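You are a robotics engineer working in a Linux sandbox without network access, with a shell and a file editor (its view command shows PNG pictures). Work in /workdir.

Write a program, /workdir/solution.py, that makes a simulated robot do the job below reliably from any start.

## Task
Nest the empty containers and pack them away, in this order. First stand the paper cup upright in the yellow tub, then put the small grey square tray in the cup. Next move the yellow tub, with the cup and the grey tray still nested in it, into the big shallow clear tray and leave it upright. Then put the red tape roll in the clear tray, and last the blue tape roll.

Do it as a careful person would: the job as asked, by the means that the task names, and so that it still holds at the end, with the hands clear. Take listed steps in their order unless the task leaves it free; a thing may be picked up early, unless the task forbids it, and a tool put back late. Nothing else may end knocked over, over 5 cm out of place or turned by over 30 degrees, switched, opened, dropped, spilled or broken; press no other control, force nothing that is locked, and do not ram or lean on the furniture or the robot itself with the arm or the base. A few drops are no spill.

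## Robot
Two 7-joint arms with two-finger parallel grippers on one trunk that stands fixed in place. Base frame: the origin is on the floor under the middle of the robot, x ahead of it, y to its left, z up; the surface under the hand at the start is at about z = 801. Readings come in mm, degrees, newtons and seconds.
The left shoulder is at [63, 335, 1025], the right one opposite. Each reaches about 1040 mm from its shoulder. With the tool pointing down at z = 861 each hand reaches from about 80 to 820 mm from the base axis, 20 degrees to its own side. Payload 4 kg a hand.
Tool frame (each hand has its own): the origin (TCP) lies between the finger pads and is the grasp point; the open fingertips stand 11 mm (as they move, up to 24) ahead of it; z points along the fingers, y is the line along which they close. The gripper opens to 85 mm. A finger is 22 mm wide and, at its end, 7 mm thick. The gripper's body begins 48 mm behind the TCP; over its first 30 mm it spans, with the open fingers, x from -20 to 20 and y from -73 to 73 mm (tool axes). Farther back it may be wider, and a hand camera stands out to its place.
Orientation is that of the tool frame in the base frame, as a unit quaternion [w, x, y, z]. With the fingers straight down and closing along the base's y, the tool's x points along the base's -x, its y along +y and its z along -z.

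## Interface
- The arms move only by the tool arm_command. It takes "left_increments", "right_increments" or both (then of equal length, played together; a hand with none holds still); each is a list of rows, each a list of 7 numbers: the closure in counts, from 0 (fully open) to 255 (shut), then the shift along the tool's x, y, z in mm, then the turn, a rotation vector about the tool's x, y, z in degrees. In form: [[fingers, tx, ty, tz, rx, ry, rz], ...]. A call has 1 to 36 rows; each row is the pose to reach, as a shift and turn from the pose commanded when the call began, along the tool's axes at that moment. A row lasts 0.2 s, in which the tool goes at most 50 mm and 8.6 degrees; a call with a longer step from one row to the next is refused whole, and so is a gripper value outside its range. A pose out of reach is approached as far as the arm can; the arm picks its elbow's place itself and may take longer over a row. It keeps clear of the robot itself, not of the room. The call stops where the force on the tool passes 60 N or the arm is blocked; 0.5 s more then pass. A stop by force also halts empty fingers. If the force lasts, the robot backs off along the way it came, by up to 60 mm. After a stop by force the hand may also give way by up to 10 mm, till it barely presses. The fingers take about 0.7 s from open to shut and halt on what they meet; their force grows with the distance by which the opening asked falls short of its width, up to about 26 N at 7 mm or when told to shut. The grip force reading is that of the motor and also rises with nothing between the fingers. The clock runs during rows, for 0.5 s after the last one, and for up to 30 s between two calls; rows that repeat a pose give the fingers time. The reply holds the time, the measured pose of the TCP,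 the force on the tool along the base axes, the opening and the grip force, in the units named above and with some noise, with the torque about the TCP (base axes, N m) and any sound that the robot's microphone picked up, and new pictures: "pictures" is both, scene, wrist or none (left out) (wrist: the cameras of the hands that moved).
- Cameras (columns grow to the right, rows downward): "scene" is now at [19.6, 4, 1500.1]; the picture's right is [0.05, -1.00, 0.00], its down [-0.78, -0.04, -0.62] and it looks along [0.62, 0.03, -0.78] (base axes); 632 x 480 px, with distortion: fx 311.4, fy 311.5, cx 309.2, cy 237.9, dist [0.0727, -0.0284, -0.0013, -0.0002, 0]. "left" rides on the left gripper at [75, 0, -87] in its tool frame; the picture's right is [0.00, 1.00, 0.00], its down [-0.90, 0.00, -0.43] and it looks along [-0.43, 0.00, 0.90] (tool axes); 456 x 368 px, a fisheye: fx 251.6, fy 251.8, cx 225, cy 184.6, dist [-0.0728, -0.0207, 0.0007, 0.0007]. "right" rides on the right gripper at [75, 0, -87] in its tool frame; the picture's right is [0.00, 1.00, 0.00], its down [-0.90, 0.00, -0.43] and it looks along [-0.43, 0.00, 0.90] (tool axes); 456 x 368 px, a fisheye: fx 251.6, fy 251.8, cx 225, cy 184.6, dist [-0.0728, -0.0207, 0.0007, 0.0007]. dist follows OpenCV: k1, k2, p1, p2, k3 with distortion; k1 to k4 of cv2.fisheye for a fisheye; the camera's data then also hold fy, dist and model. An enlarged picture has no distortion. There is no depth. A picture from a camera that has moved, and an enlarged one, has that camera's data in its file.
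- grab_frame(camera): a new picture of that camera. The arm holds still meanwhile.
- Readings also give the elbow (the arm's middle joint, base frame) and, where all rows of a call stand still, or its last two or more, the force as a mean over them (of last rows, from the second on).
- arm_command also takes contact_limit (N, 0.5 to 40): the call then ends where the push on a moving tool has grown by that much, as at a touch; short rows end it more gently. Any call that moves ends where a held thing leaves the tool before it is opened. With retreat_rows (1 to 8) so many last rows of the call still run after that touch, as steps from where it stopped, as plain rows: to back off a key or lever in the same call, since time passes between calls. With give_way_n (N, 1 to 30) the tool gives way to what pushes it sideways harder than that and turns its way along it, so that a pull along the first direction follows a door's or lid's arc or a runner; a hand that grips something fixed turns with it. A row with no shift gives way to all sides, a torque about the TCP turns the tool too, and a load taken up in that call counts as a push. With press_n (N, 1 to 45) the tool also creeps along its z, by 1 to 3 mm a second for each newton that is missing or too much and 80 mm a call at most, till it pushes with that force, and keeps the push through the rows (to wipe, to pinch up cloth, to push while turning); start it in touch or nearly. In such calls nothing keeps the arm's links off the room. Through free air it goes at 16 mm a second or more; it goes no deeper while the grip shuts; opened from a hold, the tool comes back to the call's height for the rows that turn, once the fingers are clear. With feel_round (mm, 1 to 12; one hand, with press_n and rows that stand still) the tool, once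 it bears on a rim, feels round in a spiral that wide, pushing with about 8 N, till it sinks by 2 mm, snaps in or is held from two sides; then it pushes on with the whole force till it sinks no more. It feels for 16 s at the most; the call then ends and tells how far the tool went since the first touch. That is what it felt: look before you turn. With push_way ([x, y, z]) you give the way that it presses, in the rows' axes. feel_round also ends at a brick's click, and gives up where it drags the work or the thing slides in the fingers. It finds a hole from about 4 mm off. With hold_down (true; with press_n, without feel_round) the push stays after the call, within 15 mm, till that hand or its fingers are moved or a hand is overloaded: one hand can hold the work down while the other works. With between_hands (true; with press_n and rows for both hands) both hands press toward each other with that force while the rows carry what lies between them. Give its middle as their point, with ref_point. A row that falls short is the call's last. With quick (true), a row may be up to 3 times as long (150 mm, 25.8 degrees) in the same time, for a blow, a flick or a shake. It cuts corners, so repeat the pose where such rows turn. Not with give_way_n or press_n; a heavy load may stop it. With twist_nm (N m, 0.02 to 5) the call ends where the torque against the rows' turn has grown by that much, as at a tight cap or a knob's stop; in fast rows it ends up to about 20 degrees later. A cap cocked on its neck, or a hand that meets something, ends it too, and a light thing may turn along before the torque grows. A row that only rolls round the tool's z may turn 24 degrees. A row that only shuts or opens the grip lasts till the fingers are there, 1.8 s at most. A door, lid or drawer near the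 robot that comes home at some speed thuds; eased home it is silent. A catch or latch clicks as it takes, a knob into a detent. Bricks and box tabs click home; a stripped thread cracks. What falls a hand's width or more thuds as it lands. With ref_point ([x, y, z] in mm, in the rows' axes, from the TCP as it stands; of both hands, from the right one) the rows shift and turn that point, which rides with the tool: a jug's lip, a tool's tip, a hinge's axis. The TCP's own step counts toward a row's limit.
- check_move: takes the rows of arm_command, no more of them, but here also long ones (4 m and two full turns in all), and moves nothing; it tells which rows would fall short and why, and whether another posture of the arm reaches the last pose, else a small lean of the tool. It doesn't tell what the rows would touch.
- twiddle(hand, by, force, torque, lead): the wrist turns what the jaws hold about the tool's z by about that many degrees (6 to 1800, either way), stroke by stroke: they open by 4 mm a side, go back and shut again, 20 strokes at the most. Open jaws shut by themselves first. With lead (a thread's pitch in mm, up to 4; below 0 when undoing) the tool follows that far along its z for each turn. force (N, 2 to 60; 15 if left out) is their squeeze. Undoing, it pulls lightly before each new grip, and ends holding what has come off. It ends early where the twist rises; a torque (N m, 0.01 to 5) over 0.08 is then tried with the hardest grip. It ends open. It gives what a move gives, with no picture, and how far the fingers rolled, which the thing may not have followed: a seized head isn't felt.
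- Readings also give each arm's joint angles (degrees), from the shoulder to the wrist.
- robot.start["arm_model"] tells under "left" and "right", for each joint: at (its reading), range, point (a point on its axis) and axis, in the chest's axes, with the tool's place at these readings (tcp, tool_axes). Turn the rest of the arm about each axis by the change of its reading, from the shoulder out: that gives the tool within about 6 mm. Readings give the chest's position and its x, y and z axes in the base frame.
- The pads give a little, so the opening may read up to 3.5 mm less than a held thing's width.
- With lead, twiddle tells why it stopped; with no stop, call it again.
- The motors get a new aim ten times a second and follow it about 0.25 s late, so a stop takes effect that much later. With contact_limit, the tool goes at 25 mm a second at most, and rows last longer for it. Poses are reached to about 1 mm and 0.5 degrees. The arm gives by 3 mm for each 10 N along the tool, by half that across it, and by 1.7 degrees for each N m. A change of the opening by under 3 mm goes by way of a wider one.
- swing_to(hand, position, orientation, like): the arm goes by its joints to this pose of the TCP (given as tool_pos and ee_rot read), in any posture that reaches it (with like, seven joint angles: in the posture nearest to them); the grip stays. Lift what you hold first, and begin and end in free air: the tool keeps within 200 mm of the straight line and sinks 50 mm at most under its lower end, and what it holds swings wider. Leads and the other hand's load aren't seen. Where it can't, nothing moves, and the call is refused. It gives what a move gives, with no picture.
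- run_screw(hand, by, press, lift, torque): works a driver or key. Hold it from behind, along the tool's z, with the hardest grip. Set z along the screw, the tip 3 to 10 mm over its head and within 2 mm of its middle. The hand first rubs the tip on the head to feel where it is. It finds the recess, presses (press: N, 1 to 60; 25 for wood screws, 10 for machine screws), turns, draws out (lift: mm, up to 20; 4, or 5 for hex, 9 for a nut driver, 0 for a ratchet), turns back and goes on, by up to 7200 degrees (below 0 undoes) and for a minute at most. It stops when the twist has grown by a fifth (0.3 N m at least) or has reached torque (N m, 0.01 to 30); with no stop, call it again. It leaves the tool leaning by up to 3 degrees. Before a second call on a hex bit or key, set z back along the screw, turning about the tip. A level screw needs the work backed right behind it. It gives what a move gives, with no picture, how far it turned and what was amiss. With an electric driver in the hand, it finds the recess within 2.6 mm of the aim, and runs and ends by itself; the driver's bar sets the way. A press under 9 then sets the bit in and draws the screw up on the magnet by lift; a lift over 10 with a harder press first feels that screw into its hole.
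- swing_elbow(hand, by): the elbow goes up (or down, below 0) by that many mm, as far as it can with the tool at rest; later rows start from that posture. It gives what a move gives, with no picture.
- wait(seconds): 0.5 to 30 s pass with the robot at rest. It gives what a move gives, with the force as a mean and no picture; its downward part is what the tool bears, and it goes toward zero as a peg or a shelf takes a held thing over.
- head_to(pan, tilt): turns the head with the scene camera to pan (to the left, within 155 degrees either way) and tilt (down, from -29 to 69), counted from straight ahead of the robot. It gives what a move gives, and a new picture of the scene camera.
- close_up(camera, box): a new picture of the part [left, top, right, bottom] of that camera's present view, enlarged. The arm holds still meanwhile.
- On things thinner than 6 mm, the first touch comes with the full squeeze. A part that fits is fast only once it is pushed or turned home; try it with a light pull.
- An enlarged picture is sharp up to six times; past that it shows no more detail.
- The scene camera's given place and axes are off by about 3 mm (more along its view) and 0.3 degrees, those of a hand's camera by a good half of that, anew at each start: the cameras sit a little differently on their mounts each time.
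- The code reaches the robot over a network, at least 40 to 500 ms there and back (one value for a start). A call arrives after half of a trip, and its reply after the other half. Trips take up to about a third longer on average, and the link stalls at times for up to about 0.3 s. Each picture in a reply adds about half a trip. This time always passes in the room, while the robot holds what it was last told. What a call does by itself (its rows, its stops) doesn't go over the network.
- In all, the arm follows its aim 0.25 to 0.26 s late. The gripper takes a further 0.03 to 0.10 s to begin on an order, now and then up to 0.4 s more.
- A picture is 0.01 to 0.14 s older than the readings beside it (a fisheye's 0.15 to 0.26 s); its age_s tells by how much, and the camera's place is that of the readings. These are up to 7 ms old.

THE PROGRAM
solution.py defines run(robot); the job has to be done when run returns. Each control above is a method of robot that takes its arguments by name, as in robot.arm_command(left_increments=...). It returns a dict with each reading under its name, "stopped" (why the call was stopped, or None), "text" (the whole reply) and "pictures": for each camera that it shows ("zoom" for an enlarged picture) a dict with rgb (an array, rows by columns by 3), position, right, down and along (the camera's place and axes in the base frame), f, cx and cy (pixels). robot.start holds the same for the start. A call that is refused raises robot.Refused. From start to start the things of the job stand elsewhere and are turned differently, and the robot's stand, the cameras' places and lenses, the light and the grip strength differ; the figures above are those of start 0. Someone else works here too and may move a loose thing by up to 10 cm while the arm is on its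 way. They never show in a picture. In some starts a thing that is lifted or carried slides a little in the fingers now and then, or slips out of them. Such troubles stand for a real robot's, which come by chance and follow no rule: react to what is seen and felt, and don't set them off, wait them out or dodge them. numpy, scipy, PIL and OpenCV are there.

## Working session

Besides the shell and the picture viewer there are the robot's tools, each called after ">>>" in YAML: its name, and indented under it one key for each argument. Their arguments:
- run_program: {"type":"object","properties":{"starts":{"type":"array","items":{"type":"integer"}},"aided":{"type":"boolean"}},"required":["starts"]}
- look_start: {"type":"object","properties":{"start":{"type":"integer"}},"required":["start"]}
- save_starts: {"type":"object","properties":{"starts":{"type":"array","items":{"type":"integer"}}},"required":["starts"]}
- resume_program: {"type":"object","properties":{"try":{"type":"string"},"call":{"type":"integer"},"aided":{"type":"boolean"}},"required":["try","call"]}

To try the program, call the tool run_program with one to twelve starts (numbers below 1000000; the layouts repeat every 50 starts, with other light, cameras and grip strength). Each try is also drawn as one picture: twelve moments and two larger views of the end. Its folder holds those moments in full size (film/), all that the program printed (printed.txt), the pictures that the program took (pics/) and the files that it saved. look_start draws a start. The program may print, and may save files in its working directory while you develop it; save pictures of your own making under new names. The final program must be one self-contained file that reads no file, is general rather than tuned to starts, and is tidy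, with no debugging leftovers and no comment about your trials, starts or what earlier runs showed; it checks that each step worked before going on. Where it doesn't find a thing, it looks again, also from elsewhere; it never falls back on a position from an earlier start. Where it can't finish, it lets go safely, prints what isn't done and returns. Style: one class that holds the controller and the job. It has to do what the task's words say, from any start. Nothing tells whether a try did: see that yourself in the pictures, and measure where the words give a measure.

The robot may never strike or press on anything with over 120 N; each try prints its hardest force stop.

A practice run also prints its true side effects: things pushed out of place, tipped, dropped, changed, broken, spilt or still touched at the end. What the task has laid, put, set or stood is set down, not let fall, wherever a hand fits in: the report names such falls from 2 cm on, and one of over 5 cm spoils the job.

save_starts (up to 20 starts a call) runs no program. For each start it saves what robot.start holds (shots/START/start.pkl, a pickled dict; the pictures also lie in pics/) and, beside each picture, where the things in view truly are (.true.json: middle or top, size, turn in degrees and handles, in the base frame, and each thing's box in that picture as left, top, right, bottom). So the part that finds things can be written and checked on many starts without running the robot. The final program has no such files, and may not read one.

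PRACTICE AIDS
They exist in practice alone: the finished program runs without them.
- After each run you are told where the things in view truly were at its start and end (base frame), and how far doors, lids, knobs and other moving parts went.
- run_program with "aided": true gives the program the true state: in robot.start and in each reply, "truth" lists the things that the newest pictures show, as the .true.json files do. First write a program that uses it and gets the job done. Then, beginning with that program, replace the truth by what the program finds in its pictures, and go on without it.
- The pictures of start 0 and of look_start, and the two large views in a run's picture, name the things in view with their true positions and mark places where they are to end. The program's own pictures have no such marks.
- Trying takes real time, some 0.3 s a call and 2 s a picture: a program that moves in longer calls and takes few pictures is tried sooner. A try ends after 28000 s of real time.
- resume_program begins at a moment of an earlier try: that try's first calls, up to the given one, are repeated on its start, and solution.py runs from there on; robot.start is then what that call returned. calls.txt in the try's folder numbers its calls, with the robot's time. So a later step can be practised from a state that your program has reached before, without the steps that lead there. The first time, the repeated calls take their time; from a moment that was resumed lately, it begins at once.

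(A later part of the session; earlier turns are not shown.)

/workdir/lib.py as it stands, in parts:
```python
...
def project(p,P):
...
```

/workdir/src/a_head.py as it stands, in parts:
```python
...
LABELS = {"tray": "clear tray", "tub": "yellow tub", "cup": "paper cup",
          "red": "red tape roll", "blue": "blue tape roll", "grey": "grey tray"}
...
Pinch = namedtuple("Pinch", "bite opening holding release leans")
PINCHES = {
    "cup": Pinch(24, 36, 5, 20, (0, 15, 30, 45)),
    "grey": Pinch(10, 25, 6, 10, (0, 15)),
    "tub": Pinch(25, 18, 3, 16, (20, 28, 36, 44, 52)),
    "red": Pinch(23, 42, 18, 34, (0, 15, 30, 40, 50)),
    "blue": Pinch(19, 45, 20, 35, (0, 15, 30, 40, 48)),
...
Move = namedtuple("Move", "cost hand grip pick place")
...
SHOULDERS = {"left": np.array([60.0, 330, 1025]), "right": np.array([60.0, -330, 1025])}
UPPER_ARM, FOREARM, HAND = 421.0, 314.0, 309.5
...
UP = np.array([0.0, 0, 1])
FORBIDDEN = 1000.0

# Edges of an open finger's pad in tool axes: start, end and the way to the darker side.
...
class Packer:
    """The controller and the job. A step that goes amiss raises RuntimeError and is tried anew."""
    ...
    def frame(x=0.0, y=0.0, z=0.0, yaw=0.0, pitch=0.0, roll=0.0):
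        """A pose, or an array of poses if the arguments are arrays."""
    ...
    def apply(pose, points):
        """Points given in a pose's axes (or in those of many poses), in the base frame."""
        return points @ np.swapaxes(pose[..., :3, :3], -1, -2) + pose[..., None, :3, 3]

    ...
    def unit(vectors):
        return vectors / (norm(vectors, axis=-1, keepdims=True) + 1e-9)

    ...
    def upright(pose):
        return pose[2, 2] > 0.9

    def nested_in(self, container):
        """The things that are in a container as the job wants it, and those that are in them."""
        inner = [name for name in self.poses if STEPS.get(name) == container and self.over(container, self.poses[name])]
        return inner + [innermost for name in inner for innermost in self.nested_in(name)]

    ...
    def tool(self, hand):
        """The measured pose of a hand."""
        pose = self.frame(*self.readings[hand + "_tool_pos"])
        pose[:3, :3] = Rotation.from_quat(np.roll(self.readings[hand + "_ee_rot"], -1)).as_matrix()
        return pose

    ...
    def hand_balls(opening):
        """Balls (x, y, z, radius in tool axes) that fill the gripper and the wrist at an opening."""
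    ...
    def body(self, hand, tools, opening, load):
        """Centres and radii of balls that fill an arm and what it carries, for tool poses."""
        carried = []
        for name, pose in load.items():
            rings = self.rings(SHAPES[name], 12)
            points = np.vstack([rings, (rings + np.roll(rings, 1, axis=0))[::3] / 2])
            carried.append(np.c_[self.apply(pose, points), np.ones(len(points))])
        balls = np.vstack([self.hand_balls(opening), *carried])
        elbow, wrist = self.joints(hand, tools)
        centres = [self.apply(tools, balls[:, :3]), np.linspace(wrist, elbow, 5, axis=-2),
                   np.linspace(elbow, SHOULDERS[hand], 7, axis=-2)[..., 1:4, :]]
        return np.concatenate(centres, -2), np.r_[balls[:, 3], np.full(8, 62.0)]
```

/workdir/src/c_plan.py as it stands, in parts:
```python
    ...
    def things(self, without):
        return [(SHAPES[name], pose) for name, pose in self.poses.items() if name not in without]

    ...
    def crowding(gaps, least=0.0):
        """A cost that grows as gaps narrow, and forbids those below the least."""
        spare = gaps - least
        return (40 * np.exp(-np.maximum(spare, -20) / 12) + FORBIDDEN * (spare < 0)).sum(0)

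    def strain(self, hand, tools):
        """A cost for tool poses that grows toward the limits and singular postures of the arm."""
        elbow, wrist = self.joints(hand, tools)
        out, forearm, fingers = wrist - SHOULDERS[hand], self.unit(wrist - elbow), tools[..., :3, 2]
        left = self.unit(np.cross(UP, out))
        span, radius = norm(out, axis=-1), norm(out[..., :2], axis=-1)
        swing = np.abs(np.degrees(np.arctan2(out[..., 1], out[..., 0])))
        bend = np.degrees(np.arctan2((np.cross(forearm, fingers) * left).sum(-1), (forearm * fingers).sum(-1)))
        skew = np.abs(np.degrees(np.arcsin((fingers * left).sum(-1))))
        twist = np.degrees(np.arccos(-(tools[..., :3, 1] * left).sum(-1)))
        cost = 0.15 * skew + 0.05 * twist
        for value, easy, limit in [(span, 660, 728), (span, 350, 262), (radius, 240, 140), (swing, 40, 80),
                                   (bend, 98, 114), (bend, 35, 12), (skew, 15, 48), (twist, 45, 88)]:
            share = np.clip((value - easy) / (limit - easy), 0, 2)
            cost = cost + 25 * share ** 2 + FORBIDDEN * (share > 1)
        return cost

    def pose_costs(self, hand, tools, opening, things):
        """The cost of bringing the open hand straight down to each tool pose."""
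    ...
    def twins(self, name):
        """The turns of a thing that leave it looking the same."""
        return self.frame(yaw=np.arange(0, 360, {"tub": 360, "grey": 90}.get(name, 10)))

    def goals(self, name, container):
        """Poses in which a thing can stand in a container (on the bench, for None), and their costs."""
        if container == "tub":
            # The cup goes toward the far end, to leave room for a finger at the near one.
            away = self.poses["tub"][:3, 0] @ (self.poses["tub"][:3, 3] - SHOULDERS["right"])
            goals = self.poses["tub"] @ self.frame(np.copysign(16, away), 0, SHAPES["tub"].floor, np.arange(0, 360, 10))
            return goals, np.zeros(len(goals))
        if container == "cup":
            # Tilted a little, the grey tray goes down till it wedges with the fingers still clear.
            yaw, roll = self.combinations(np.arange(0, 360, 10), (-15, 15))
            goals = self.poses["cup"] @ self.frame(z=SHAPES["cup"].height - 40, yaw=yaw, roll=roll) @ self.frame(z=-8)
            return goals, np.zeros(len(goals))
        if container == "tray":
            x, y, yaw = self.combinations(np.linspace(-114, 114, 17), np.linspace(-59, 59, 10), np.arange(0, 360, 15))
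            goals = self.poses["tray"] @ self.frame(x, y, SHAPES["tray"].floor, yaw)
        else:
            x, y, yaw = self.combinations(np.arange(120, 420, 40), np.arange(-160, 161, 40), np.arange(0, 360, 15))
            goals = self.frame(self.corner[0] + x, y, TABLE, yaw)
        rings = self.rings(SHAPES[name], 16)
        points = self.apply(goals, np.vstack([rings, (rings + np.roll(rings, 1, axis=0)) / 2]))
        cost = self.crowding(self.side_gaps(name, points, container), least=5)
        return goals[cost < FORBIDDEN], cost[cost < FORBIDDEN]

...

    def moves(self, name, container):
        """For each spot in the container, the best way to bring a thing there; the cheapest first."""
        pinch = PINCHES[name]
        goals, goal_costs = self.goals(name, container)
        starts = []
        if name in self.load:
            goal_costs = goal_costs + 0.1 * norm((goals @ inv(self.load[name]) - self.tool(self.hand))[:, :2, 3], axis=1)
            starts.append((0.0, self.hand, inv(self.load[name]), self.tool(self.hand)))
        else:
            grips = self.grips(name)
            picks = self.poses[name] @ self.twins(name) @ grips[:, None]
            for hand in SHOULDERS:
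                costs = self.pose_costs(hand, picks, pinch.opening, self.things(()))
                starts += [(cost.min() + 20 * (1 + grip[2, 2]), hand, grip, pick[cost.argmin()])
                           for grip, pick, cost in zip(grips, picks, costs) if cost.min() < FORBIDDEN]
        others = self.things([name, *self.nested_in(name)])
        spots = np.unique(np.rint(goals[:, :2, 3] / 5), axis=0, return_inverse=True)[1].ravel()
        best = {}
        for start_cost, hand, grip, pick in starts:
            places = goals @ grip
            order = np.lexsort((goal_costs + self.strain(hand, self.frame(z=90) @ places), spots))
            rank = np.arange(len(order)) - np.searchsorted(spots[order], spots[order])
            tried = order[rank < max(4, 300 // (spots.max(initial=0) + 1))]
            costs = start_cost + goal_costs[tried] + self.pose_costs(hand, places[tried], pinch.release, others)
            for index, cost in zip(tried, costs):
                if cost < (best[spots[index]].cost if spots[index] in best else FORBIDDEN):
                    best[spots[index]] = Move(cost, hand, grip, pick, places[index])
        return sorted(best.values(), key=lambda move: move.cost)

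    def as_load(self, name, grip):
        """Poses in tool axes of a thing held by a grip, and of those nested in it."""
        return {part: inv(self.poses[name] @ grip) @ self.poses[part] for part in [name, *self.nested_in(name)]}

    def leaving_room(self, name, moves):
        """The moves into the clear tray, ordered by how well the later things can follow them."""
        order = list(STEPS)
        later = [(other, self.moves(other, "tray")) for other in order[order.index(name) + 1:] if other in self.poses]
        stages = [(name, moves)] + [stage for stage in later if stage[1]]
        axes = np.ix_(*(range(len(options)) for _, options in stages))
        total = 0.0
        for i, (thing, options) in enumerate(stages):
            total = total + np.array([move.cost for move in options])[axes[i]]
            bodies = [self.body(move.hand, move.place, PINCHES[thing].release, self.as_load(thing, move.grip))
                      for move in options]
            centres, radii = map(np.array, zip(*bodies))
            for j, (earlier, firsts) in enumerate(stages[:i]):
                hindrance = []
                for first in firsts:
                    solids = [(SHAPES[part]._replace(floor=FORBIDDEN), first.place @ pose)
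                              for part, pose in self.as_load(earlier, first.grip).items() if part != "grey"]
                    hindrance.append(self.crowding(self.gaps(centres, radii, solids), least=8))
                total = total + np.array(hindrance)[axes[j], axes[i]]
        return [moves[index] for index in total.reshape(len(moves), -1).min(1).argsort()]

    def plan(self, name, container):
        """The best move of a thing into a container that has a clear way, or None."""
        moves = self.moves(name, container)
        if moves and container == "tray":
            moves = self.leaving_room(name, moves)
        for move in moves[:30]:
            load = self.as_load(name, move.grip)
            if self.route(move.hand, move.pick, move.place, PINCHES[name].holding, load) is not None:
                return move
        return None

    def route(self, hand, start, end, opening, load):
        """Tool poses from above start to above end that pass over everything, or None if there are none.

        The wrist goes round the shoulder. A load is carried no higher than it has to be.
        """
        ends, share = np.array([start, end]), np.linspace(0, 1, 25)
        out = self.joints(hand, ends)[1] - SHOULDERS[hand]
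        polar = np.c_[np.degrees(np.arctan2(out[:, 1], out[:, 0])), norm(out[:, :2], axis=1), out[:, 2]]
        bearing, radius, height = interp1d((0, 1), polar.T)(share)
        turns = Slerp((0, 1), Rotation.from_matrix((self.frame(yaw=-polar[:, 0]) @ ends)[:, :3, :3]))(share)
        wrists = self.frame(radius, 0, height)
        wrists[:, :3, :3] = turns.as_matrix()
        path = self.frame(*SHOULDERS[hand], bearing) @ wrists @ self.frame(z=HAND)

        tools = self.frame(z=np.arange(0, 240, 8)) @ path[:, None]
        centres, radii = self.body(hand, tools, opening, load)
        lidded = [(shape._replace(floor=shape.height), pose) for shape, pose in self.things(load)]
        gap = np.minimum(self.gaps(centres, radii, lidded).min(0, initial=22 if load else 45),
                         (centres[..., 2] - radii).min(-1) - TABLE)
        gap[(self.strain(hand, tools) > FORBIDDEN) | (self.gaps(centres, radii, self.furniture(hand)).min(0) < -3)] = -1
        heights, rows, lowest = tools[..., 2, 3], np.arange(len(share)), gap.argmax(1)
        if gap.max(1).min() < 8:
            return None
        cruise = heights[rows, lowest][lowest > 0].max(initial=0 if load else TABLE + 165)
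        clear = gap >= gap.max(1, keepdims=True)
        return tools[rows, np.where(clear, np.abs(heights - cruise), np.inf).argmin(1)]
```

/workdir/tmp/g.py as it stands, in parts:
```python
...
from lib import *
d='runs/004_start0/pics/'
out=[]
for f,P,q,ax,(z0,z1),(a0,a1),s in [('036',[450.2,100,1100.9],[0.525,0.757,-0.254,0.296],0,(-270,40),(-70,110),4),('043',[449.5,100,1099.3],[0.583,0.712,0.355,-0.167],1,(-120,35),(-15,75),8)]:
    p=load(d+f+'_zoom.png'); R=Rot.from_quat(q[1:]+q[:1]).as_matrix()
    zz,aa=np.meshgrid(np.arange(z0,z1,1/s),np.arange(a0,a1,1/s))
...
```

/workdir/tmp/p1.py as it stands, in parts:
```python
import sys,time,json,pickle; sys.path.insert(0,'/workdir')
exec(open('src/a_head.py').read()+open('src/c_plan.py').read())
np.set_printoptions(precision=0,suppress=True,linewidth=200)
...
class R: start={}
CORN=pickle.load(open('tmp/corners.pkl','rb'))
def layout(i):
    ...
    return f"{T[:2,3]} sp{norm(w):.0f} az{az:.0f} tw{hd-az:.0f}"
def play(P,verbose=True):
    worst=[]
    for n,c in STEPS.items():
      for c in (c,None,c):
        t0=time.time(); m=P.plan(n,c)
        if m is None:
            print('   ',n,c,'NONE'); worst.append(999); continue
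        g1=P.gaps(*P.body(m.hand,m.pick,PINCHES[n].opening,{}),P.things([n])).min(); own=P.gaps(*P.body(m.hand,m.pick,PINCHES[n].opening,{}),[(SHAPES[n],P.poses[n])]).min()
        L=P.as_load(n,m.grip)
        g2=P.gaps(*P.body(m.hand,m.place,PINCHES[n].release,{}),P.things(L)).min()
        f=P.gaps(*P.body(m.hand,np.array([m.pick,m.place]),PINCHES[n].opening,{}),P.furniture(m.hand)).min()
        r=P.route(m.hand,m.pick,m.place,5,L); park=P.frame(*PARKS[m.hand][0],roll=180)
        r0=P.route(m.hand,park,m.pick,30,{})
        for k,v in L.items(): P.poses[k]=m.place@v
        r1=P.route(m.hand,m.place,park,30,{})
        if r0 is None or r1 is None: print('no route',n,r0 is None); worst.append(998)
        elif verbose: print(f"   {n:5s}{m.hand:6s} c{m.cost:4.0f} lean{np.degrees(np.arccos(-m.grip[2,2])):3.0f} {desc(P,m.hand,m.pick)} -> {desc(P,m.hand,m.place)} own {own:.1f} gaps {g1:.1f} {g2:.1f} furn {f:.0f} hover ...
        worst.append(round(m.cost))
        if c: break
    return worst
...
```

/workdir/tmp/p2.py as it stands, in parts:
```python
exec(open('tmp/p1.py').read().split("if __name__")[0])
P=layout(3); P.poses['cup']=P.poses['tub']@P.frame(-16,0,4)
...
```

```bash
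cd /workdir && python3 - <<'E'
import re
s=open('src/a_head.py').read()
s=s.replace('"tub": Pinch(25, 18, 3, 16, (20, 28, 36, 44, 52)),','"tub": Pinch(21, 18, 3, 16, (15, 22, 29, 36, 43, 50)),')
s=s.replace('"grey": Pinch(10, 25, 6, 10, (0, 15)),','"grey": Pinch(10, 25, 6, 10, (0, 12)),')
s=s.replace('''        centres = [self.apply(tools, balls[:, :3]), np.linspace(wrist, elbow, 5, axis=-2),
                   np.linspace(elbow, SHOULDERS[hand], 7, axis=-2)[..., 1:4, :]]
        return np.concatenate(centres, -2), np.r_[balls[:, 3], np.full(8, 62.0)]
''','''        left = self.unit(np.cross(UP, wrist - SHOULDERS[hand]))
        swung = elbow - FOREARM * left * (left * tools[..., :3, 2]).sum(-1, keepdims=True)
        arm = np.stack([wrist, (wrist + elbow) / 2, elbow, (wrist + swung) / 2, swung,
                        0.8 * swung + 0.2 * SHOULDERS[hand], 0.6 * swung + 0.4 * SHOULDERS[hand]], -2)
        return np.concatenate([self.apply(tools, balls[:, :3]), arm], -2), np.r_[balls[:, 3], np.full(7, 58.0)]
''')
s=s.replace('''        """Centres and radii of balls that fill an arm and what it carries, for tool poses."""
''','''        """Centres and radii of balls that fill an arm and what it carries, for tool poses.

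        A hand that points aside may swing the elbow the other way, so both places are filled.
        """
''')
s=s.replace('FORBIDDEN = 1000.0\n','FORBIDDEN = 1000.0  # cost of what cannot be done\nRELAY = 130.0       # cost of first moving a thing to another spot on the bench\n')
open('src/a_head.py','w').write(s)
s=open('src/c_plan.py').read()
s=s.replace('''        cost = 0.15 * skew + 0.05 * twist
        for value, easy, limit in [(span, 660, 728), (span, 350, 262), (radius, 240, 140), (swing, 40, 80),
                                   (bend, 98, 114), (bend, 35, 12), (skew, 15, 48), (twist, 45, 88)]:
''','''        cost = 0.3 * skew + 0.05 * twist
        for value, easy, limit in [(span, 660, 728), (span, 350, 265), (radius, 240, 140), (swing, 35, 75),
                                   (bend, 98, 114), (bend, 20, -40), (skew, 10, 30), (twist, 45, 88)]:
''')
a=s.index('    def moves(self'); b=s.index('    def as_load')
s=s[:a]+'''    def beginnings(self, name):
        """The ways to get hold of a thing, as moves without a place; without a pick where a relay is better."""
        if name in self.load:
            return [Move(0.0, self.hand, inv(self.load[name]), self.tool(self.hand), None)]
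        parts, opening, grips = [name, *self.nested_in(name)], PINCHES[name].opening, self.grips(name)
        picks = self.poses[name] @ self.twins(name) @ grips[:, None]
        balls = self.hand_balls(opening)
        gaps = self.gaps(self.apply(picks[:, 0], balls[:, :3]), balls[:, 3], self.things(self.poses.keys() - parts))
        grip_costs = self.crowding(gaps) + 15 * norm(grips[:, :2, 2], axis=1)
        found = []
        for hand in SHOULDERS:
            costs = self.pose_costs(hand, picks, opening, self.things(parts))
            for grip, grip_cost, pick, cost in zip(grips, grip_costs, picks, costs):
                if grip_cost + cost.min() < FORBIDDEN:
                    found.append(Move(grip_cost + cost.min(), hand, grip, pick[cost.argmin()], None))
                if grip_cost < FORBIDDEN and cost.min() > RELAY:
                    found.append(Move(grip_cost + RELAY, hand, grip, None, None))
        return found

    def moves(self, name, beginnings, goals, goal_costs):
        """For each spot among the goals, the best move of a thing to it; the cheapest first."""
        others = self.things([name, *self.nested_in(name)])
        spots = np.unique(np.rint(goals[:, :2, 3] / 5), axis=0, return_inverse=True)[1].ravel()
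        best = {}
        for move in beginnings:
            places = goals @ move.grip
            costs = move.cost + goal_costs
            if name in self.load:
                costs = costs + 0.2 * norm((places - move.pick)[:, :2, 3], axis=1)
            order = np.lexsort((costs + self.strain(move.hand, self.frame(z=90) @ places), spots))
            rank = np.arange(len(order)) - np.searchsorted(spots[order], spots[order])
            tried = order[rank < max(4, 300 // (spots.max(initial=0) + 1))]
            costs = costs[tried] + self.pose_costs(move.hand, places[tried], PINCHES[name].release, others)
            for spot, place, cost in zip(spots[tried], places[tried], costs):
                if cost < (best[spot].cost if spot in best else FORBIDDEN):
                    best[spot] = move._replace(cost=cost, place=place)
        return sorted(best.values(), key=lambda move: move.cost)

'''+s[b:]
s=s.replace('''        later = [(other, self.moves(other, "tray")) for other in order[order.index(name) + 1:] if other in self.poses]
''','''        later = [(other, self.moves(other, self.beginnings(other), *self.goals(other, "tray")))
                 for other in order[order.index(name) + 1:] if other in self.poses]
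''')
a=s.index('    def plan(self'); b=s.index('    def route')
s=s[:a]+'''    def first_passable(self, name, moves):
        """The first of the moves that has a clear way or calls for a relay, or None."""
        for move in moves[:40]:
            load = self.as_load(name, move.grip)
            if move.pick is None or self.route(move.hand, move.pick, move.place, PINCHES[name].holding, load) is not None:
                return move
        return None

    def plan(self, name, container):
        """The next move of a thing toward its container, and where it ends: in there, or on the bench (None)."""
        beginnings = self.beginnings(name)
        direct = [move for move in beginnings if move.pick is not None]
        move = None
        if container and (name in self.load or self.upright(self.poses[name])):
            moves = self.moves(name, beginnings, *self.goals(name, container))
            move = self.first_passable(name, self.leaving_room(name, moves) if moves and container == "tray" else moves)
            if move is None:
                raise RuntimeError(f"no clear way into the {LABELS[container]}")
            if move.pick is not None:
                return move, container
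        goals, costs = self.goals(name, None)
        if move:
            picks = goals[:, None] @ self.twins(name) @ move.grip
            others = self.things([name, *self.nested_in(name)])
            costs += 2 * self.pose_costs(move.hand, picks, PINCHES[name].opening, others).min(1)
        move = self.first_passable(name, self.moves(name, direct, goals, costs))
        if move is None:
            raise RuntimeError(f"no clear way to move the {LABELS[name]}")
        return move, None

'''+s[b:]
s=s.replace('np.arange(120, 420, 40), np.arange(-160, 161, 40)','np.arange(120, 430, 50), np.arange(-200, 201, 50)')
s=s.replace('np.copysign(16, away)','np.copysign(18, away)')
open('src/c_plan.py','w').write(s)
s=open('tmp/p1.py').read()
s=s.replace('''      for c in (c,None,c):
        t0=time.time(); m=P.plan(n,c)
        if m is None:
            print('   ',n,c,'NONE'); worst.append(999); continue
''','''      for c in (c,c,c):
        t0=time.time()
        try: m,c=P.plan(n,c)
        except RuntimeError as e:
            print('   ',n,c,e); worst.append(999); break
''').replace("        worst.append(round(m.cost))","        worst.append(round(m.cost)*(1 if c else -1))\n        if hook and r0 is not None and r1 is not None: hook(P,n,m,park,r0,r,r1)").replace("verbose=True)","verbose=True,hook=None)")
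open('tmp/p1.py','w').write(s)
import pickle
C=pickle.load(open('tmp/corners.pkl','rb'))
C.update({4:(335,-425),7:(335,-425),9:(333,-485),13:(335,-370),15:(285,-425),16:(333,-425),17:(333,-428)})
pickle.dump(C,open('tmp/corners.pkl','wb'))
E
python3 tmp/p1.py $(seq 0 19)
```

```text
0 [ 349. -370.]
   cup  right  c  23 lean  8 [408. -93.] sp459 az29 tw-5 -> [478.  89.] sp621 az41 tw-2 own 13.0 gaps 109.6 43.2 furn 158 hover 72 lift 80 80 t0.2
   grey left   c  97 lean 12 [544. 359.] sp458 az-3 tw47 -> [452. 107.] sp398 az-30 tw49 own 3.9 gaps 127.5 3.2 furn 136 hover 136 lift 152 80 t0.1
   tub  right  c 175 lean 50 [468.  38.] sp324 az51 tw-22 -> [ 992. -166.] sp711 az10 tw-2 own 0.6 gaps 9.8 6.8 furn 94 hover 128 lift 88 88 t1.0
   red  left   c  90 lean 40 [815. 355.] sp560 az2 tw-1 -> [925.  59.] sp712 az-16 tw-6 own 5.5 gaps 177.7 22.8 furn 99 hover 112 lift 88 88 t0.3
   blue left   c 180 lean 40 [ 509. -273.] sp557 az-51 tw-10 -> [885.  28.] sp682 az-20 tw-2 own 8.8 gaps 302.1 6.2 furn 61 hover 136 lift 88 88 t0.2
1 [ 365. -428.]
   cup  right  c  23 lean 17 [ 505. -135.] sp438 az24 tw23 -> [566.  89.] sp599 az40 tw24 own 12.9 gaps 129.9 39.1 furn 219 hover 72 lift 80 80 t0.2
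   grey left   c  95 lean 12 [445.  49.] sp426 az-37 tw-4 -> [605.  58.] sp544 az-25 tw39 own 3.9 gaps 38.8 3.2 furn 261 hover 136 lift 152 80 t0.1
   tub  right  c 141 lean 43 [557.  11.] sp416 az45 tw-31 -> [ 955. -179.] sp703 az7 tw11 own 4.5 gaps 6.9 25.1 furn 89 hover 128 lift 88 88 t0.9
   red  left   c  39 lean  0 [685. 346.] sp640 az1 tw1 -> [655. 132.] sp641 az-18 tw-42 own 11.0 gaps 398.6 200.1 furn 82 hover 112 lift 24 24 t0.9
   red  right  c  86 lean 40 [659. 173.] sp586 az40 tw-0 -> [ 958. -330.] sp702 az-1 tw4 own 5.5 gaps 246.8 23.2 furn 66 hover 112 lift 144 136 t0.3
   blue right  c 206 lean 30 [ 553. -309.] sp354 az9 tw-21 -> [ 909. -214.] sp710 az6 tw12 own 8.9 gaps 273.2 7.8 furn 57 hover 136 lift 88 88 t0.2
2 [ 191. -380.]
   cup  left   c  23 lean  8 [481. -47.] sp598 az-38 tw-2 -> [413. 101.] sp461 az-27 tw4 own 13.0 gaps 76.1 35.0 furn 232 hover 72 lift 80 80 t0.1
   grey left   c 112 lean  2 [295. 206.] sp295 az-30 tw38 -> [382.  58.] sp498 az-33 tw-40 own 3.2 gaps 33.7 2.5 furn 262 hover 136 lift 152 80 t0.1
   tub  right  c  83 lean 29 [310.  66.] sp338 az54 tw13 -> [805. -82.] sp646 az17 tw8 own 6.5 gaps 5.7 34.6 furn 88 hover 128 lift 88 88 t1.8
   red  left   c  57 lean 15 [485. 344.] sp368 az1 tw6 -> [694. -45.] sp670 az-30 tw-5 own 11.0 gaps 291.1 23.6 furn 134 hover 112 lift 88 88 t0.5
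   blue right  c 148 lean  0 [ 327. -243.] sp303 az18 tw-52 -> [ 678. -116.] sp665 az19 tw51 own 7.9 gaps 222.7 6.6 furn 75 hover 136 lift 88 88 t0.2
3 [ 337. -366.]
   cup  left   c  23 lean  8 [515. -63.] sp624 az-37 tw9 -> [445. 224.] sp447 az-10 tw-4 own 13.0 gaps 158.5 34.9 furn 243 hover 72 lift 80 80 t0.1
   grey left   c  94 lean 12 [509. 368.] sp402 az6 tw1 -> [446. 193.] sp361 az-20 tw-44 own 3.9 gaps 56.1 3.2 furn 146 hover 136 lift 152 80 t0.1
   tub  right  c 149 lean 50 [362. 161.] sp341 az60 tw-4 -> [954. -22.] sp713 az16 tw12 own 0.6 gaps 4.3 34.8 furn 77 hover 128 lift 88 88 t0.7
   red  left   c 104 lean 40 [614. 291.] sp362 az-3 tw-3 -> [908.  19.] sp708 az-21 tw4 own 5.5 gaps 265.3 23.4 furn 144 hover 112 lift 88 88 t0.3
    blue tray no clear way into the clear tray
4 [ 335. -425.]
   cup  right  c  23 lean 17 [ 446. -138.] sp389 az27 tw25 -> [487.  -8.] sp485 az38 tw20 own 12.9 gaps 54.7 41.1 furn 213 hover 72 lift 80 80 t0.2
   grey left   c  96 lean 12 [575. 160.] sp494 az-16 tw-31 -> [523. -43.] sp530 az-39 tw47 own 3.9 gaps 98.3 3.2 furn 222 hover 136 lift 152 80 t0.1
   tub  right  c  93 lean 29 [460. -74.] sp375 az46 tw-48 -> [ 824. -113.] sp670 az21 tw-30 own 6.5 gaps 10.5 34.6 furn 213 hover 128 lift 88 88 t1.6
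   red  right  c  92 lean 40 [728. 270.] sp702 az43 tw-5 -> [ 900. -243.] sp649 az6 tw0 own 5.5 gaps 162.1 18.5 furn 115 hover 112 lift 136 144 t0.4
   blue right  c 110 lean 15 [ 440. -263.] sp339 az18 tw-41 -> [ 769. -185.] sp654 az12 tw-6 own 8.6 gaps 184.9 7.3 furn 101 hover 136 lift 88 88 t0.2
5 [ 337. -432.]
   cup  right  c  23 lean 17 [ 443. -243.] sp357 az11 tw-17 -> [557. -59.] sp514 az28 tw-23 own 12.9 gaps 70.0 44.0 furn 144 hover 72 lift 80 80 t0.2
   grey left   c  95 lean 12 [549. 176.] sp470 az-14 tw-40 -> [554. -31.] sp547 az-35 tw40 own 3.9 gaps 81.7 3.2 furn 254 hover 136 lift 152 80 t0.1
   tub  right  c  90 lean 15 [503. -75.] sp486 az22 tw63 -> [591. 153.] sp652 az42 tw3 own 6.4 gaps 12.3 155.5 furn 131 hover 128 lift 24 24 t1.0
   tub  right  c 131 lean 50 [594. 155.] sp486 az41 tw4 -> [964. -31.] sp716 az19 tw-1 own 0.6 gaps 4.3 34.8 furn 149 hover 128 lift 88 88 t0.9
   red  left   c 130 lean 40 [712. 402.] sp464 az3 tw10 -> [ 828. -128.] sp700 az-32 tw5 own 5.5 gaps 262.9 0.6 furn 32 hover 112 lift 88 88 t0.4
   blue left   c 197 lean 40 [ 360. -349.] sp549 az-63 tw-13 -> [864.  -8.] sp689 az-17 tw-25 own 8.8 gaps 390.1 5.0 furn 52 hover 136 lift 88 88 t0.2
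6 [ 368. -420.]
   cup  right  c  23 lean 17 [ 513. -187.] sp429 az16 tw-18 -> [548. -20.] sp525 az33 tw-30 own 12.9 gaps 103.5 41.1 furn 167 hover 72 lift 80 80 t0.2
   grey left   c  93 lean 12 [506. 280.] sp399 az-6 tw4 -> [563.  30.] sp521 az-31 tw-46 own 3.9 gaps 140.9 3.2 furn 191 hover 136 lift 152 80 t0.1
   tub  right  c 163 lean 43 [478. -10.] sp352 az23 tw40 -> [933. -80.] sp707 az12 tw18 own 4.5 gaps 6.9 4.8 furn 76 hover 128 lift 88 88 t0.9
   red  left   c  43 lean 15 [740. 388.] sp615 az5 tw-2 -> [617.  21.] sp571 az-29 tw-1 own 11.0 gaps 386.4 208.7 furn 49 hover 112 lift 24 24 t1.2
   red  right  c  80 lean 30 [651.  17.] sp539 az31 tw-1 -> [ 860. -238.] sp660 az5 tw10 own 10.1 gaps 176.3 5.0 furn 77 hover 112 lift 88 88 t0.3
   blue right  c 202 lean 40 [ 599. -289.] sp350 az10 tw-16 -> [ 952. -220.] sp703 az9 tw-9 own 8.8 gaps 154.1 7.8 furn 63 hover 136 lift 88 88 t0.2
7 [ 335. -425.]
   cup  right  c  25 lean  8 [ 433. -309.] sp421 az9 tw-3 -> [583. -67.] sp618 az31 tw-2 own 13.0 gaps 92.2 34.9 furn 86 hover 72 lift 80 80 t0.2
   grey left   c  93 lean 12 [580. 249.] sp475 az-9 tw8 -> [617. -98.] sp633 az-38 tw-43 own 3.9 gaps 89.2 3.2 furn 183 hover 136 lift 152 80 t0.1
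   tub  right  c 118 lean 43 [ 573. -185.] sp341 az26 tw-27 -> [950. -97.] sp712 az16 tw-6 own 4.5 gaps 9.7 34.8 furn 173 hover 128 lift 88 88 t1.2
   red  right  c  75 lean 40 [707. 258.] sp679 az41 tw5 -> [ 833. -125.] sp608 az12 tw13 own 5.5 gaps 168.5 23.4 furn 104 hover 112 lift 88 88 t0.4
   blue left   c 180 lean 30 [ 363. -171.] sp445 az-54 tw-20 -> [807. -77.] sp702 az-30 tw10 own 8.9 gaps 297.2 7.8 furn 155 hover 136 lift 88 88 t0.2
8 [ 329. -476.]
   cup  right  c  22 lean 17 [ 379. -106.] sp354 az37 tw19 -> [577. -29.] sp544 az30 tw28 own 12.9 gaps 96.5 43.8 furn 264 hover 72 lift 80 80 t0.2
   grey right  c  98 lean 12 [361.  -1.] sp406 az43 tw43 -> [614. -34.] sp562 az27 tw-39 own 3.9 gaps 114.2 3.2 furn 246 hover 136 lift 152 80 t0.1
   tub  right  c 116 lean 36 [543. -83.] sp424 az43 tw-55 -> [ 927. -249.] sp695 az7 tw-7 own 6.2 gaps 8.9 34.7 furn 177 hover 128 lift 88 88 t1.3
   red  right  c  70 lean 40 [741. 198.] sp666 az38 tw-1 -> [ 814. -260.] sp564 az7 tw-7 own 5.5 gaps 229.2 23.2 furn 173 hover 112 lift 88 88 t0.4
   blue right  c 163 lean 15 [ 471. -371.] sp350 az-4 tw-7 -> [ 779. -167.] sp694 az8 tw52 own 8.6 gaps 231.6 6.4 furn 41 hover 136 lift 88 88 t0.2
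9 [ 333. -485.]
   cup  right  c  23 lean 17 [ 536. -173.] sp453 az19 tw21 -> [461.  26.] sp486 az41 tw29 own 12.9 gaps 117.7 43.8 furn 241 hover 72 lift 80 80 t0.1
   grey left   c  99 lean 12 [563. 171.] sp501 az-12 tw-48 -> [516.  20.] sp489 az-34 tw-46 own 3.9 gaps 79.7 3.2 furn 181 hover 136 lift 152 80 t0.1
   tub  right  c  92 lean 29 [439. -35.] sp387 az52 tw-52 -> [ 861. -207.] sp673 az11 tw-13 own 6.5 gaps 10.5 33.2 furn 211 hover 128 lift 88 88 t1.3
   red  right  c  84 lean 40 [839. 101.] sp695 az30 tw-6 -> [ 949. -325.] sp694 az1 tw-3 own 5.5 gaps 82.4 26.7 furn 86 hover 112 lift 144 144 t0.4
   blue right  c 164 lean 30 [ 494. -331.] sp321 az15 tw-46 -> [ 857. -312.] sp648 az2 tw-4 own 8.9 gaps 267.6 7.8 furn 104 hover 136 lift 88 88 t0.2
10 [ 337. -482.]
   cup  right  c  22 lean  8 [ 400. -294.] sp390 az-1 tw-2 -> [426. -62.] sp489 az31 tw-8 own 13.0 gaps 99.6 43.2 furn 134 hover 72 lift 80 80 t0.1
   grey left   c  99 lean 12 [400. 158.] sp343 az-32 tw41 -> [424. -19.] sp446 az-45 tw-42 own 3.9 gaps 70.7 3.2 furn 202 hover 136 lift 152 80 t0.1
   tub  right  c 111 lean 22 [ 399. -110.] sp321 az40 tw-27 -> [745. -69.] sp629 az22 tw-7 own 6.5 gaps 1.1 75.1 furn 221 hover 120 lift 24 24 t0.9
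   tub  right  c 112 lean 50 [748. -68.] sp502 az23 tw-8 -> [ 990. -160.] sp710 az10 tw-0 own 0.6 gaps 9.8 34.8 furn 197 hover 128 lift 88 88 t0.8
   red  right  c  82 lean 40 [685. 203.] sp626 az41 tw-2 -> [ 949. -237.] sp699 az5 tw5 own 5.5 gaps 254.9 22.8 furn 151 hover 112 lift 144 144 t0.3
   blue right  c 177 lean 30 [ 528. -372.] sp325 az-3 tw-6 -> [ 890. -214.] sp689 az7 tw3 own 8.9 gaps 258.3 7.8 furn 45 hover 136 lift 88 88 t0.2
11 [ 335. -430.]
   cup  right  c  22 lean 17 [ 541. -153.] sp462 az20 tw-26 -> [402. -95.] sp377 az34 tw-24 own 12.9 gaps 77.1 45.0 furn 195 hover 72 lift 80 80 t0.1
   grey left   c  97 lean 12 [553.  68.] sp506 az-29 tw17 -> [412. -49.] sp458 az-48 tw-42 own 3.9 gaps 59.4 3.2 furn 174 hover 136 lift 152 80 t0.1
   tub  right  c 120 lean 22 [ 397. -140.] sp299 az33 tw-13 -> [ 785. -109.] sp657 az19 tw-16 own 6.5 gaps 1.1 34.3 furn 202 hover 120 lift 88 88 t1.9
   red  left   c  78 lean 15 [775. 214.] sp657 az-9 tw0 -> [673. -51.] sp655 az-32 tw5 own 11.0 gaps 105.8 11.6 furn 106 hover 112 lift 136 136 t0.5
   blue right  c  93 lean 15 [ 460. -304.] sp341 az7 tw-18 -> [ 723. -162.] sp615 az14 tw4 own 8.6 gaps 129.9 7.3 furn 61 hover 136 lift 88 88 t0.3
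12 [ 376. -434.]
   cup  right  c  25 lean  8 [ 468. -331.] sp454 az6 tw-6 -> [ 536. -122.] sp556 az28 tw-2 own 13.0 gaps 106.9 43.5 furn 74 hover 72 lift 80 80 t0.1
   grey right  c  95 lean 12 [480.  46.] sp511 az42 tw-12 -> [ 567. -170.] sp471 az17 tw49 own 3.9 gaps 73.9 3.2 furn 192 hover 136 lift 152 80 t0.1
   tub  right  c  90 lean 36 [ 492. -100.] sp320 az30 tw-4 -> [ 896. -165.] sp676 az10 tw5 own 6.2 gaps 8.6 34.7 furn 145 hover 120 lift 88 88 t1.2
   red  left   c 103 lean 40 [686. 400.] sp445 az-0 tw21 -> [846. -51.] sp678 az-25 tw-5 own 5.5 gaps 347.4 9.0 furn 40 hover 112 lift 88 88 t0.3
   blue right  c 180 lean 40 [ 624. -302.] sp372 az8 tw-14 -> [916. -33.] sp713 az16 tw14 own 8.8 gaps 185.7 7.8 furn 64 hover 136 lift 144 104 t0.2
13 [ 335. -370.]
   cup  right  c  28 lean  8 [ 380. -224.] sp389 az25 tw-3 -> [387.  25.] sp494 az51 tw48 own 13.0 gaps 165.2 43.2 furn 116 hover 72 lift 80 80 t0.1
   grey left   c  99 lean 12 [555. 133.] sp492 az-26 tw45 -> [443.  38.] sp425 az-38 tw-43 own 3.9 gaps 40.7 3.2 furn 252 hover 136 lift 152 80 t0.1
   tub  right  c 101 lean 15 [365. -16.] sp408 az54 tw-55 -> [ 708. -116.] sp628 az15 tw30 own 6.4 gaps 12.3 43.4 furn 68 hover 128 lift 24 24 t0.9
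   tub  left   c 135 lean 50 [641. -76.] sp478 az-30 tw-15 -> [925. -34.] sp708 az-19 tw-15 own 0.6 gaps 9.8 13.1 furn 173 hover 128 lift 88 88 t0.8
   red  right  c 103 lean 40 [675. 320.] sp701 az44 tw10 -> [ 946. -187.] sp702 az9 tw2 own 5.5 gaps 282.6 22.8 furn 68 hover 112 lift 136 136 t0.3
   blue left   c 188 lean 48 [ 550. -316.] sp594 az-47 tw-22 -> [ 871. -149.] sp713 az-29 tw-5 own 5.7 gaps 189.9 4.8 furn 20 hover 136 lift 88 88 t0.2
14 [ 292. -498.]
   cup  left   c  23 lean  8 [430.  -5.] sp536 az-38 tw-3 -> [422. 222.] sp425 az-11 tw1 own 13.0 gaps 86.4 35.1 furn 165 hover 72 lift 80 80 t0.1
   grey left   c 100 lean 12 [419. 337.] sp319 az6 tw-35 -> [416. 165.] sp346 az-24 tw44 own 3.9 gaps 59.0 3.2 furn 98 hover 136 lift 152 80 t0.1
   tub  right  c  83 lean 29 [366. 117.] sp438 az44 tw46 -> [ 840. -185.] sp654 az11 tw-3 own 6.5 gaps 10.5 34.6 furn 214 hover 128 lift 88 88 t1.7
   red  left   c  71 lean 40 [785. 243.] sp535 az-5 tw-6 -> [ 739. -163.] sp644 az-36 tw-1 own 5.5 gaps 253.7 22.8 furn 102 hover 112 lift 88 88 t0.5
   blue right  c 104 lean  0 [ 472. -244.] sp436 az12 tw2 -> [ 680. -216.] sp642 az10 tw28 own 7.9 gaps 73.1 6.6 furn 182 hover 136 lift 88 88 t0.2
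15 [ 285. -425.]
   cup  right  c  24 lean  8 [ 414. -200.] sp420 az14 tw-4 -> [418.  28.] sp539 az40 tw-5 own 13.0 gaps 78.8 35.6 furn 125 hover 72 lift 80 80 t0.2
   grey left   c  93 lean 12 [436. 318.] sp330 az-2 tw-9 -> [391.  48.] sp383 az-40 tw45 own 3.9 gaps 144.9 3.2 furn 149 hover 136 lift 152 80 t0.1
   tub  right  c 133 lean 36 [340.   4.] sp315 az30 tw55 -> [ 903. -121.] sp695 az11 tw13 own 6.2 gaps 8.9 34.7 furn 55 hover 128 lift 88 88 t1.5
   red  left   c  83 lean 40 [746. 267.] sp494 az-5 tw0 -> [ 805. -117.] sp674 az-29 tw-7 own 5.5 gaps 247.9 20.1 furn 135 hover 112 lift 88 88 t0.4
   blue right  c 123 lean 15 [ 421. -284.] sp322 az16 tw-46 -> [ 776. -183.] sp670 az8 tw31 own 8.6 gaps 246.6 7.3 furn 84 hover 136 lift 88 88 t0.2
16 [ 333. -425.]
   cup  right  c  22 lean 17 [ 560. -210.] sp464 az13 tw-24 -> [509.  11.] sp511 az37 tw-26 own 12.9 gaps 103.4 41.1 furn 151 hover 72 lift 80 80 t0.2
   grey left   c  98 lean 12 [443. 205.] sp368 az-12 tw-49 -> [503.  38.] sp470 az-33 tw44 own 3.9 gaps 45.1 3.2 furn 261 hover 136 lift 152 80 t0.1
   tub  right  c  68 lean 15 [529. -22.] sp520 az27 tw44 -> [ 747. -151.] sp648 az16 tw-17 own 6.4 gaps 12.3 34.1 furn 160 hover 128 lift 88 88 t1.7
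   red  right  c  75 lean 40 [656. 299.] sp671 az47 tw-3 -> [ 863. -267.] sp612 az6 tw-7 own 5.5 gaps 237.3 26.7 furn 120 hover 112 lift 144 144 t0.5
   blue right  c 107 lean 15 [ 406. -148.] sp333 az32 tw-22 -> [ 761. -256.] sp635 az7 tw-8 own 8.6 gaps 218.0 7.3 furn 123 hover 136 lift 88 88 t0.2
17 [ 333. -428.]
   cup  right  c  27 lean 17 [ 465. -335.] sp367 az-0 tw23 -> [505.  29.] sp519 az39 tw28 own 12.9 gaps 109.8 43.8 furn 67 hover 72 lift 80 80 t0.2
   grey left   c  97 lean 12 [486. 156.] sp418 az-18 tw-23 -> [558.  23.] sp521 az-33 tw-40 own 3.9 gaps 45.7 3.2 furn 274 hover 136 lift 152 80 t0.1
   tub  right  c 121 lean 22 [484.  67.] sp524 az53 tw-56 -> [ 811. -135.] sp689 az19 tw-32 own 6.5 gaps 12.0 24.1 furn 207 hover 128 lift 88 88 t1.4
   red  left   c  92 lean 40 [852. 234.] sp602 az-8 tw4 -> [856. -42.] sp683 az-24 tw-4 own 5.5 gaps 65.6 23.2 furn 78 hover 112 lift 88 88 t0.4
   blue left   c 188 lean 48 [ 454. -142.] sp387 az-46 tw-11 -> [950.   6.] sp720 az-22 tw9 own 5.7 gaps 259.8 7.8 furn 85 hover 136 lift 144 88 t0.2
18 [ 340. -430.]
   cup  right  c  23 lean 17 [456. -11.] sp459 az38 tw-21 -> [576.  96.] sp611 az39 tw-19 own 12.9 gaps 79.9 43.8 furn 251 hover 72 lift 80 80 t0.2
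   grey left   c  95 lean 12 [574. 363.] sp464 az4 tw-11 -> [565. 122.] sp485 az-21 tw41 own 3.9 gaps 113.8 3.2 furn 68 hover 136 lift 152 80 t0.1
   tub  right  c 121 lean 22 [515.  74.] sp551 az32 tw58 -> [ 817. -164.] sp690 az7 tw38 own 6.5 gaps 12.0 26.1 furn 65 hover 120 lift 88 88 t1.4
   red  left   c  91 lean 40 [874. 380.] sp620 az3 tw1 -> [800. -74.] sp658 az-24 tw-21 own 5.5 gaps 188.7 20.5 furn 57 hover 112 lift 88 88 t0.4
   blue left   c 146 lean 40 [ 438. -138.] sp405 az-51 tw0 -> [924.  46.] sp712 az-19 tw4 own 8.8 gaps 214.9 1.5 furn 63 hover 136 lift 144 104 t0.2
19 [ 374. -484.]
   cup  right  c  23 lean 17 [ 626. -326.] sp512 az1 tw20 -> [482. -20.] sp474 az36 tw29 own 12.9 gaps 120.0 45.0 furn 136 hover 72 lift 80 80 t0.2
   grey left   c  95 lean 12 [478. 144.] sp409 az-26 tw21 -> [536. -30.] sp532 az-37 tw-48 own 3.9 gaps 46.8 3.2 furn 238 hover 136 lift 152 80 t0.1
   tub  right  c 129 lean 43 [438. -12.] sp301 az30 tw25 -> [931. -38.] sp711 az18 tw2 own 4.5 gaps 9.7 34.8 furn 131 hover 128 lift 88 88 t1.2
   red  right  c  83 lean 40 [713. 176.] sp631 az39 tw-5 -> [861. -71.] sp647 az17 tw3 own 5.5 gaps 103.6 26.7 furn 190 hover 112 lift 88 88 t0.4
   blue right  c 141 lean 30 [ 493. -342.] sp317 az13 tw-44 -> [ 805. -120.] sp635 az11 tw24 own 8.9 gaps 261.8 7.8 furn 92 hover 136 lift 88 88 t0.2
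```

View /workdir/tmp/a.png

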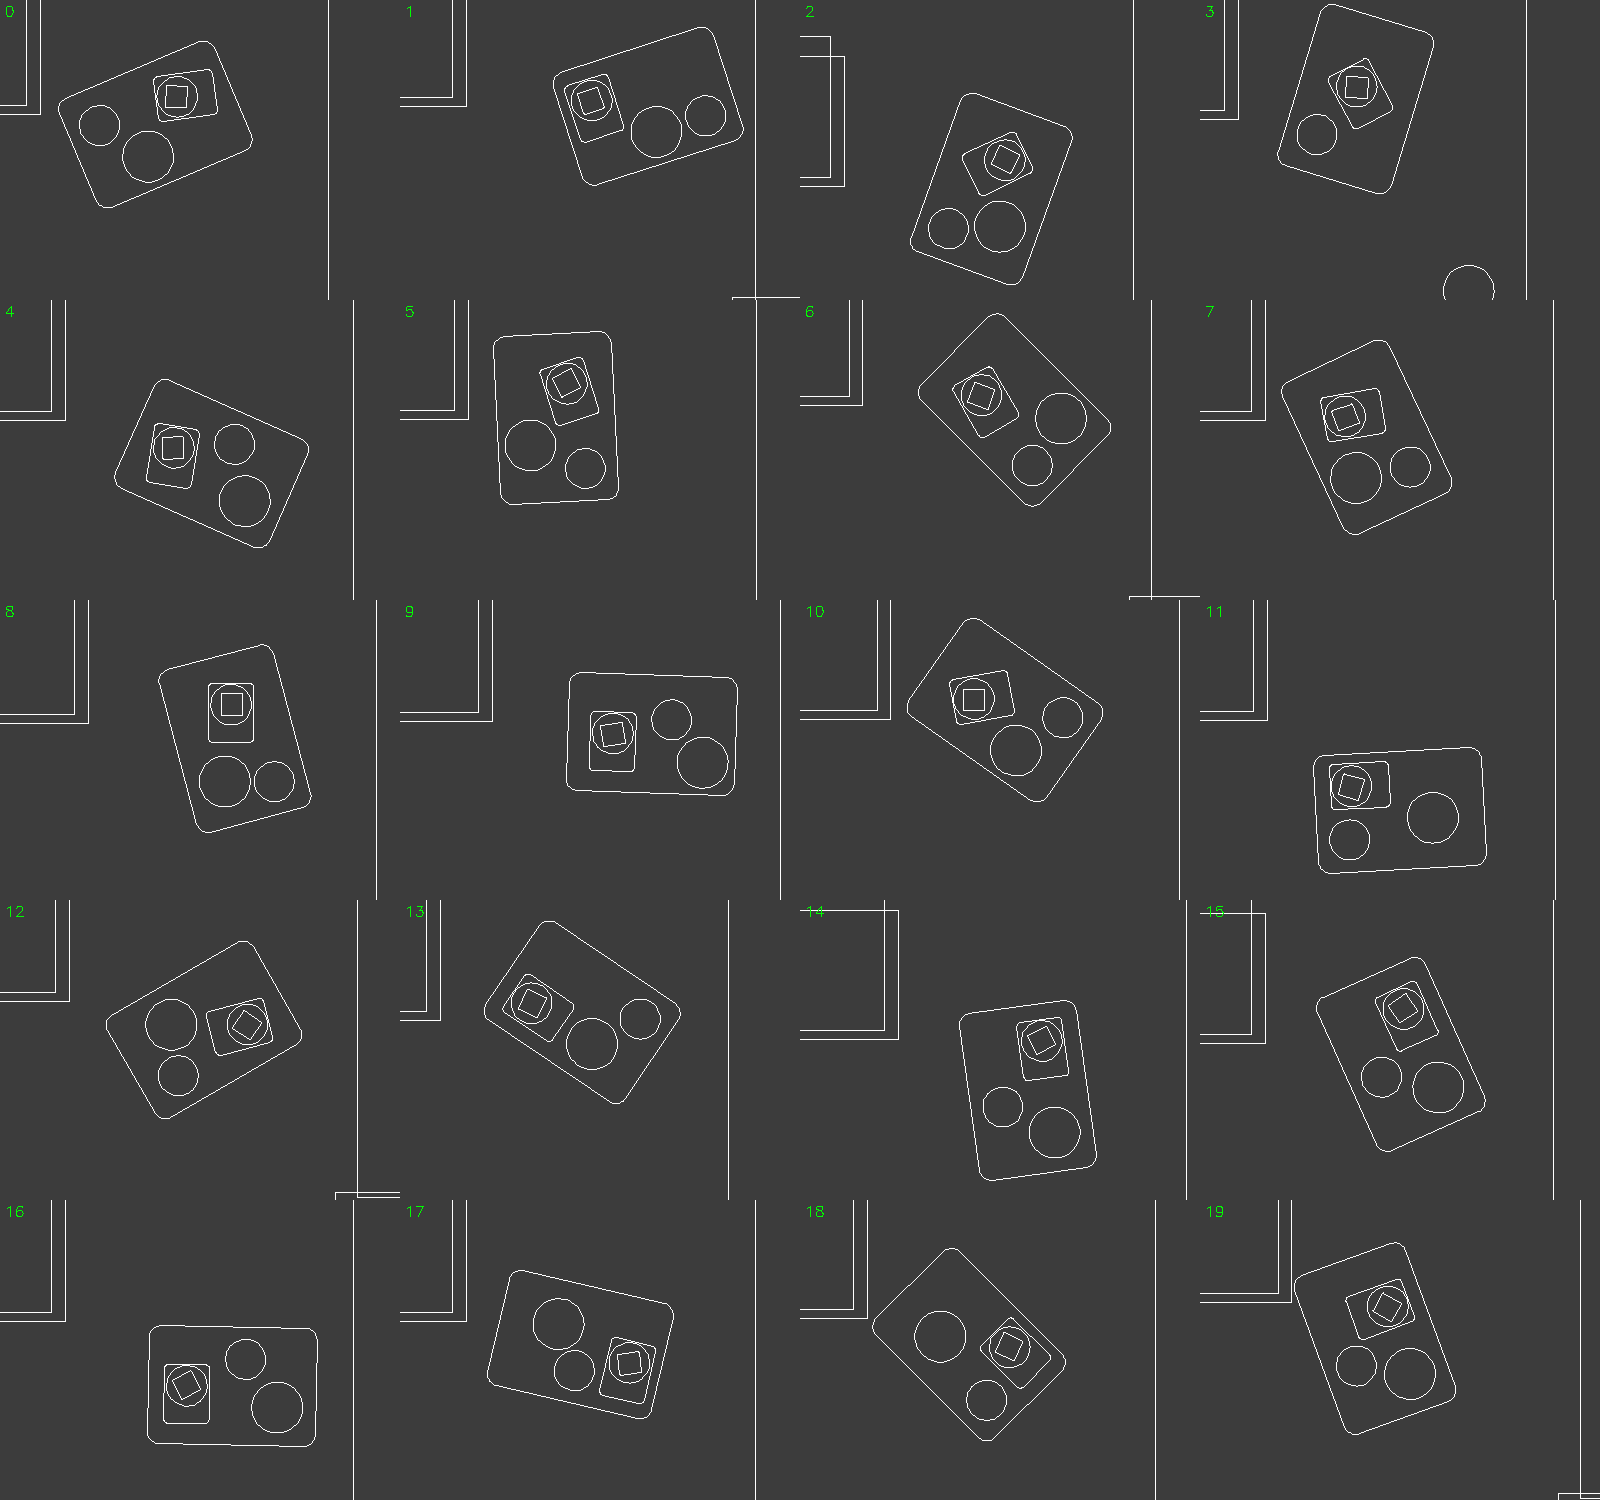

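```bash
cd /workdir && cat > tmp/g2.py <<'E'
import sys; sys.path.insert(0,'/workdir')
from lib import *
exec(open('src/a_head.py').read())
d='runs/004_start0/pics/'
out=[]
for f,P,q,ax,(z0,z1),(a0,a1),s,w in [('036',[450.2,100,1100.9],[0.525,0.757,-0.254,0.296],0,(-200,40),(-65,45),6,5),('043',[449.5,100,1099.3],[0.583,0.712,0.355,-0.167],1,(-200,40),(-15,75),6,48)]:
    p=load(d+f+'_zoom.png'); R=Rot.from_quat(q[1:]+q[:1]).as_matrix()
    zz,aa=np.meshgrid(np.arange((z1-z0)*s)/s+z0,np.arange((a1-a0)*s)/s+a0)
    uv=project(p,np.array(P)+zz[...,None]*R[:,2]+aa[...,None]*R[:,ax]).astype(np.float32)
    im=cv2.remap(p['rgb'][...,::-1].copy(),uv,None,cv2.INTER_CUBIC); im=np.clip((im.astype(float)-30)*2.5,0,255).astype(np.uint8)
    for b in Packer.hand_balls(w): cv2.circle(im,(int((b[2]-z0)*s),int((b[ax]-a0)*s)),int(b[3]*s),(0,255,0),1,cv2.LINE_AA)
    for z in range(z0,z1,10): cv2.putText(im,str(z),((z-z0)*s,12),0,.35,(0,255,255))
    for a in range(-70,a1,10): cv2.putText(im,str(a),(0,(a-a0)*s),0,.35,(0,255,255))
    out.append(im)
cv2.imwrite('tmp/a.png',np.vstack(out))
E
python3 tmp/g2.py
```

```text
(no output)
```

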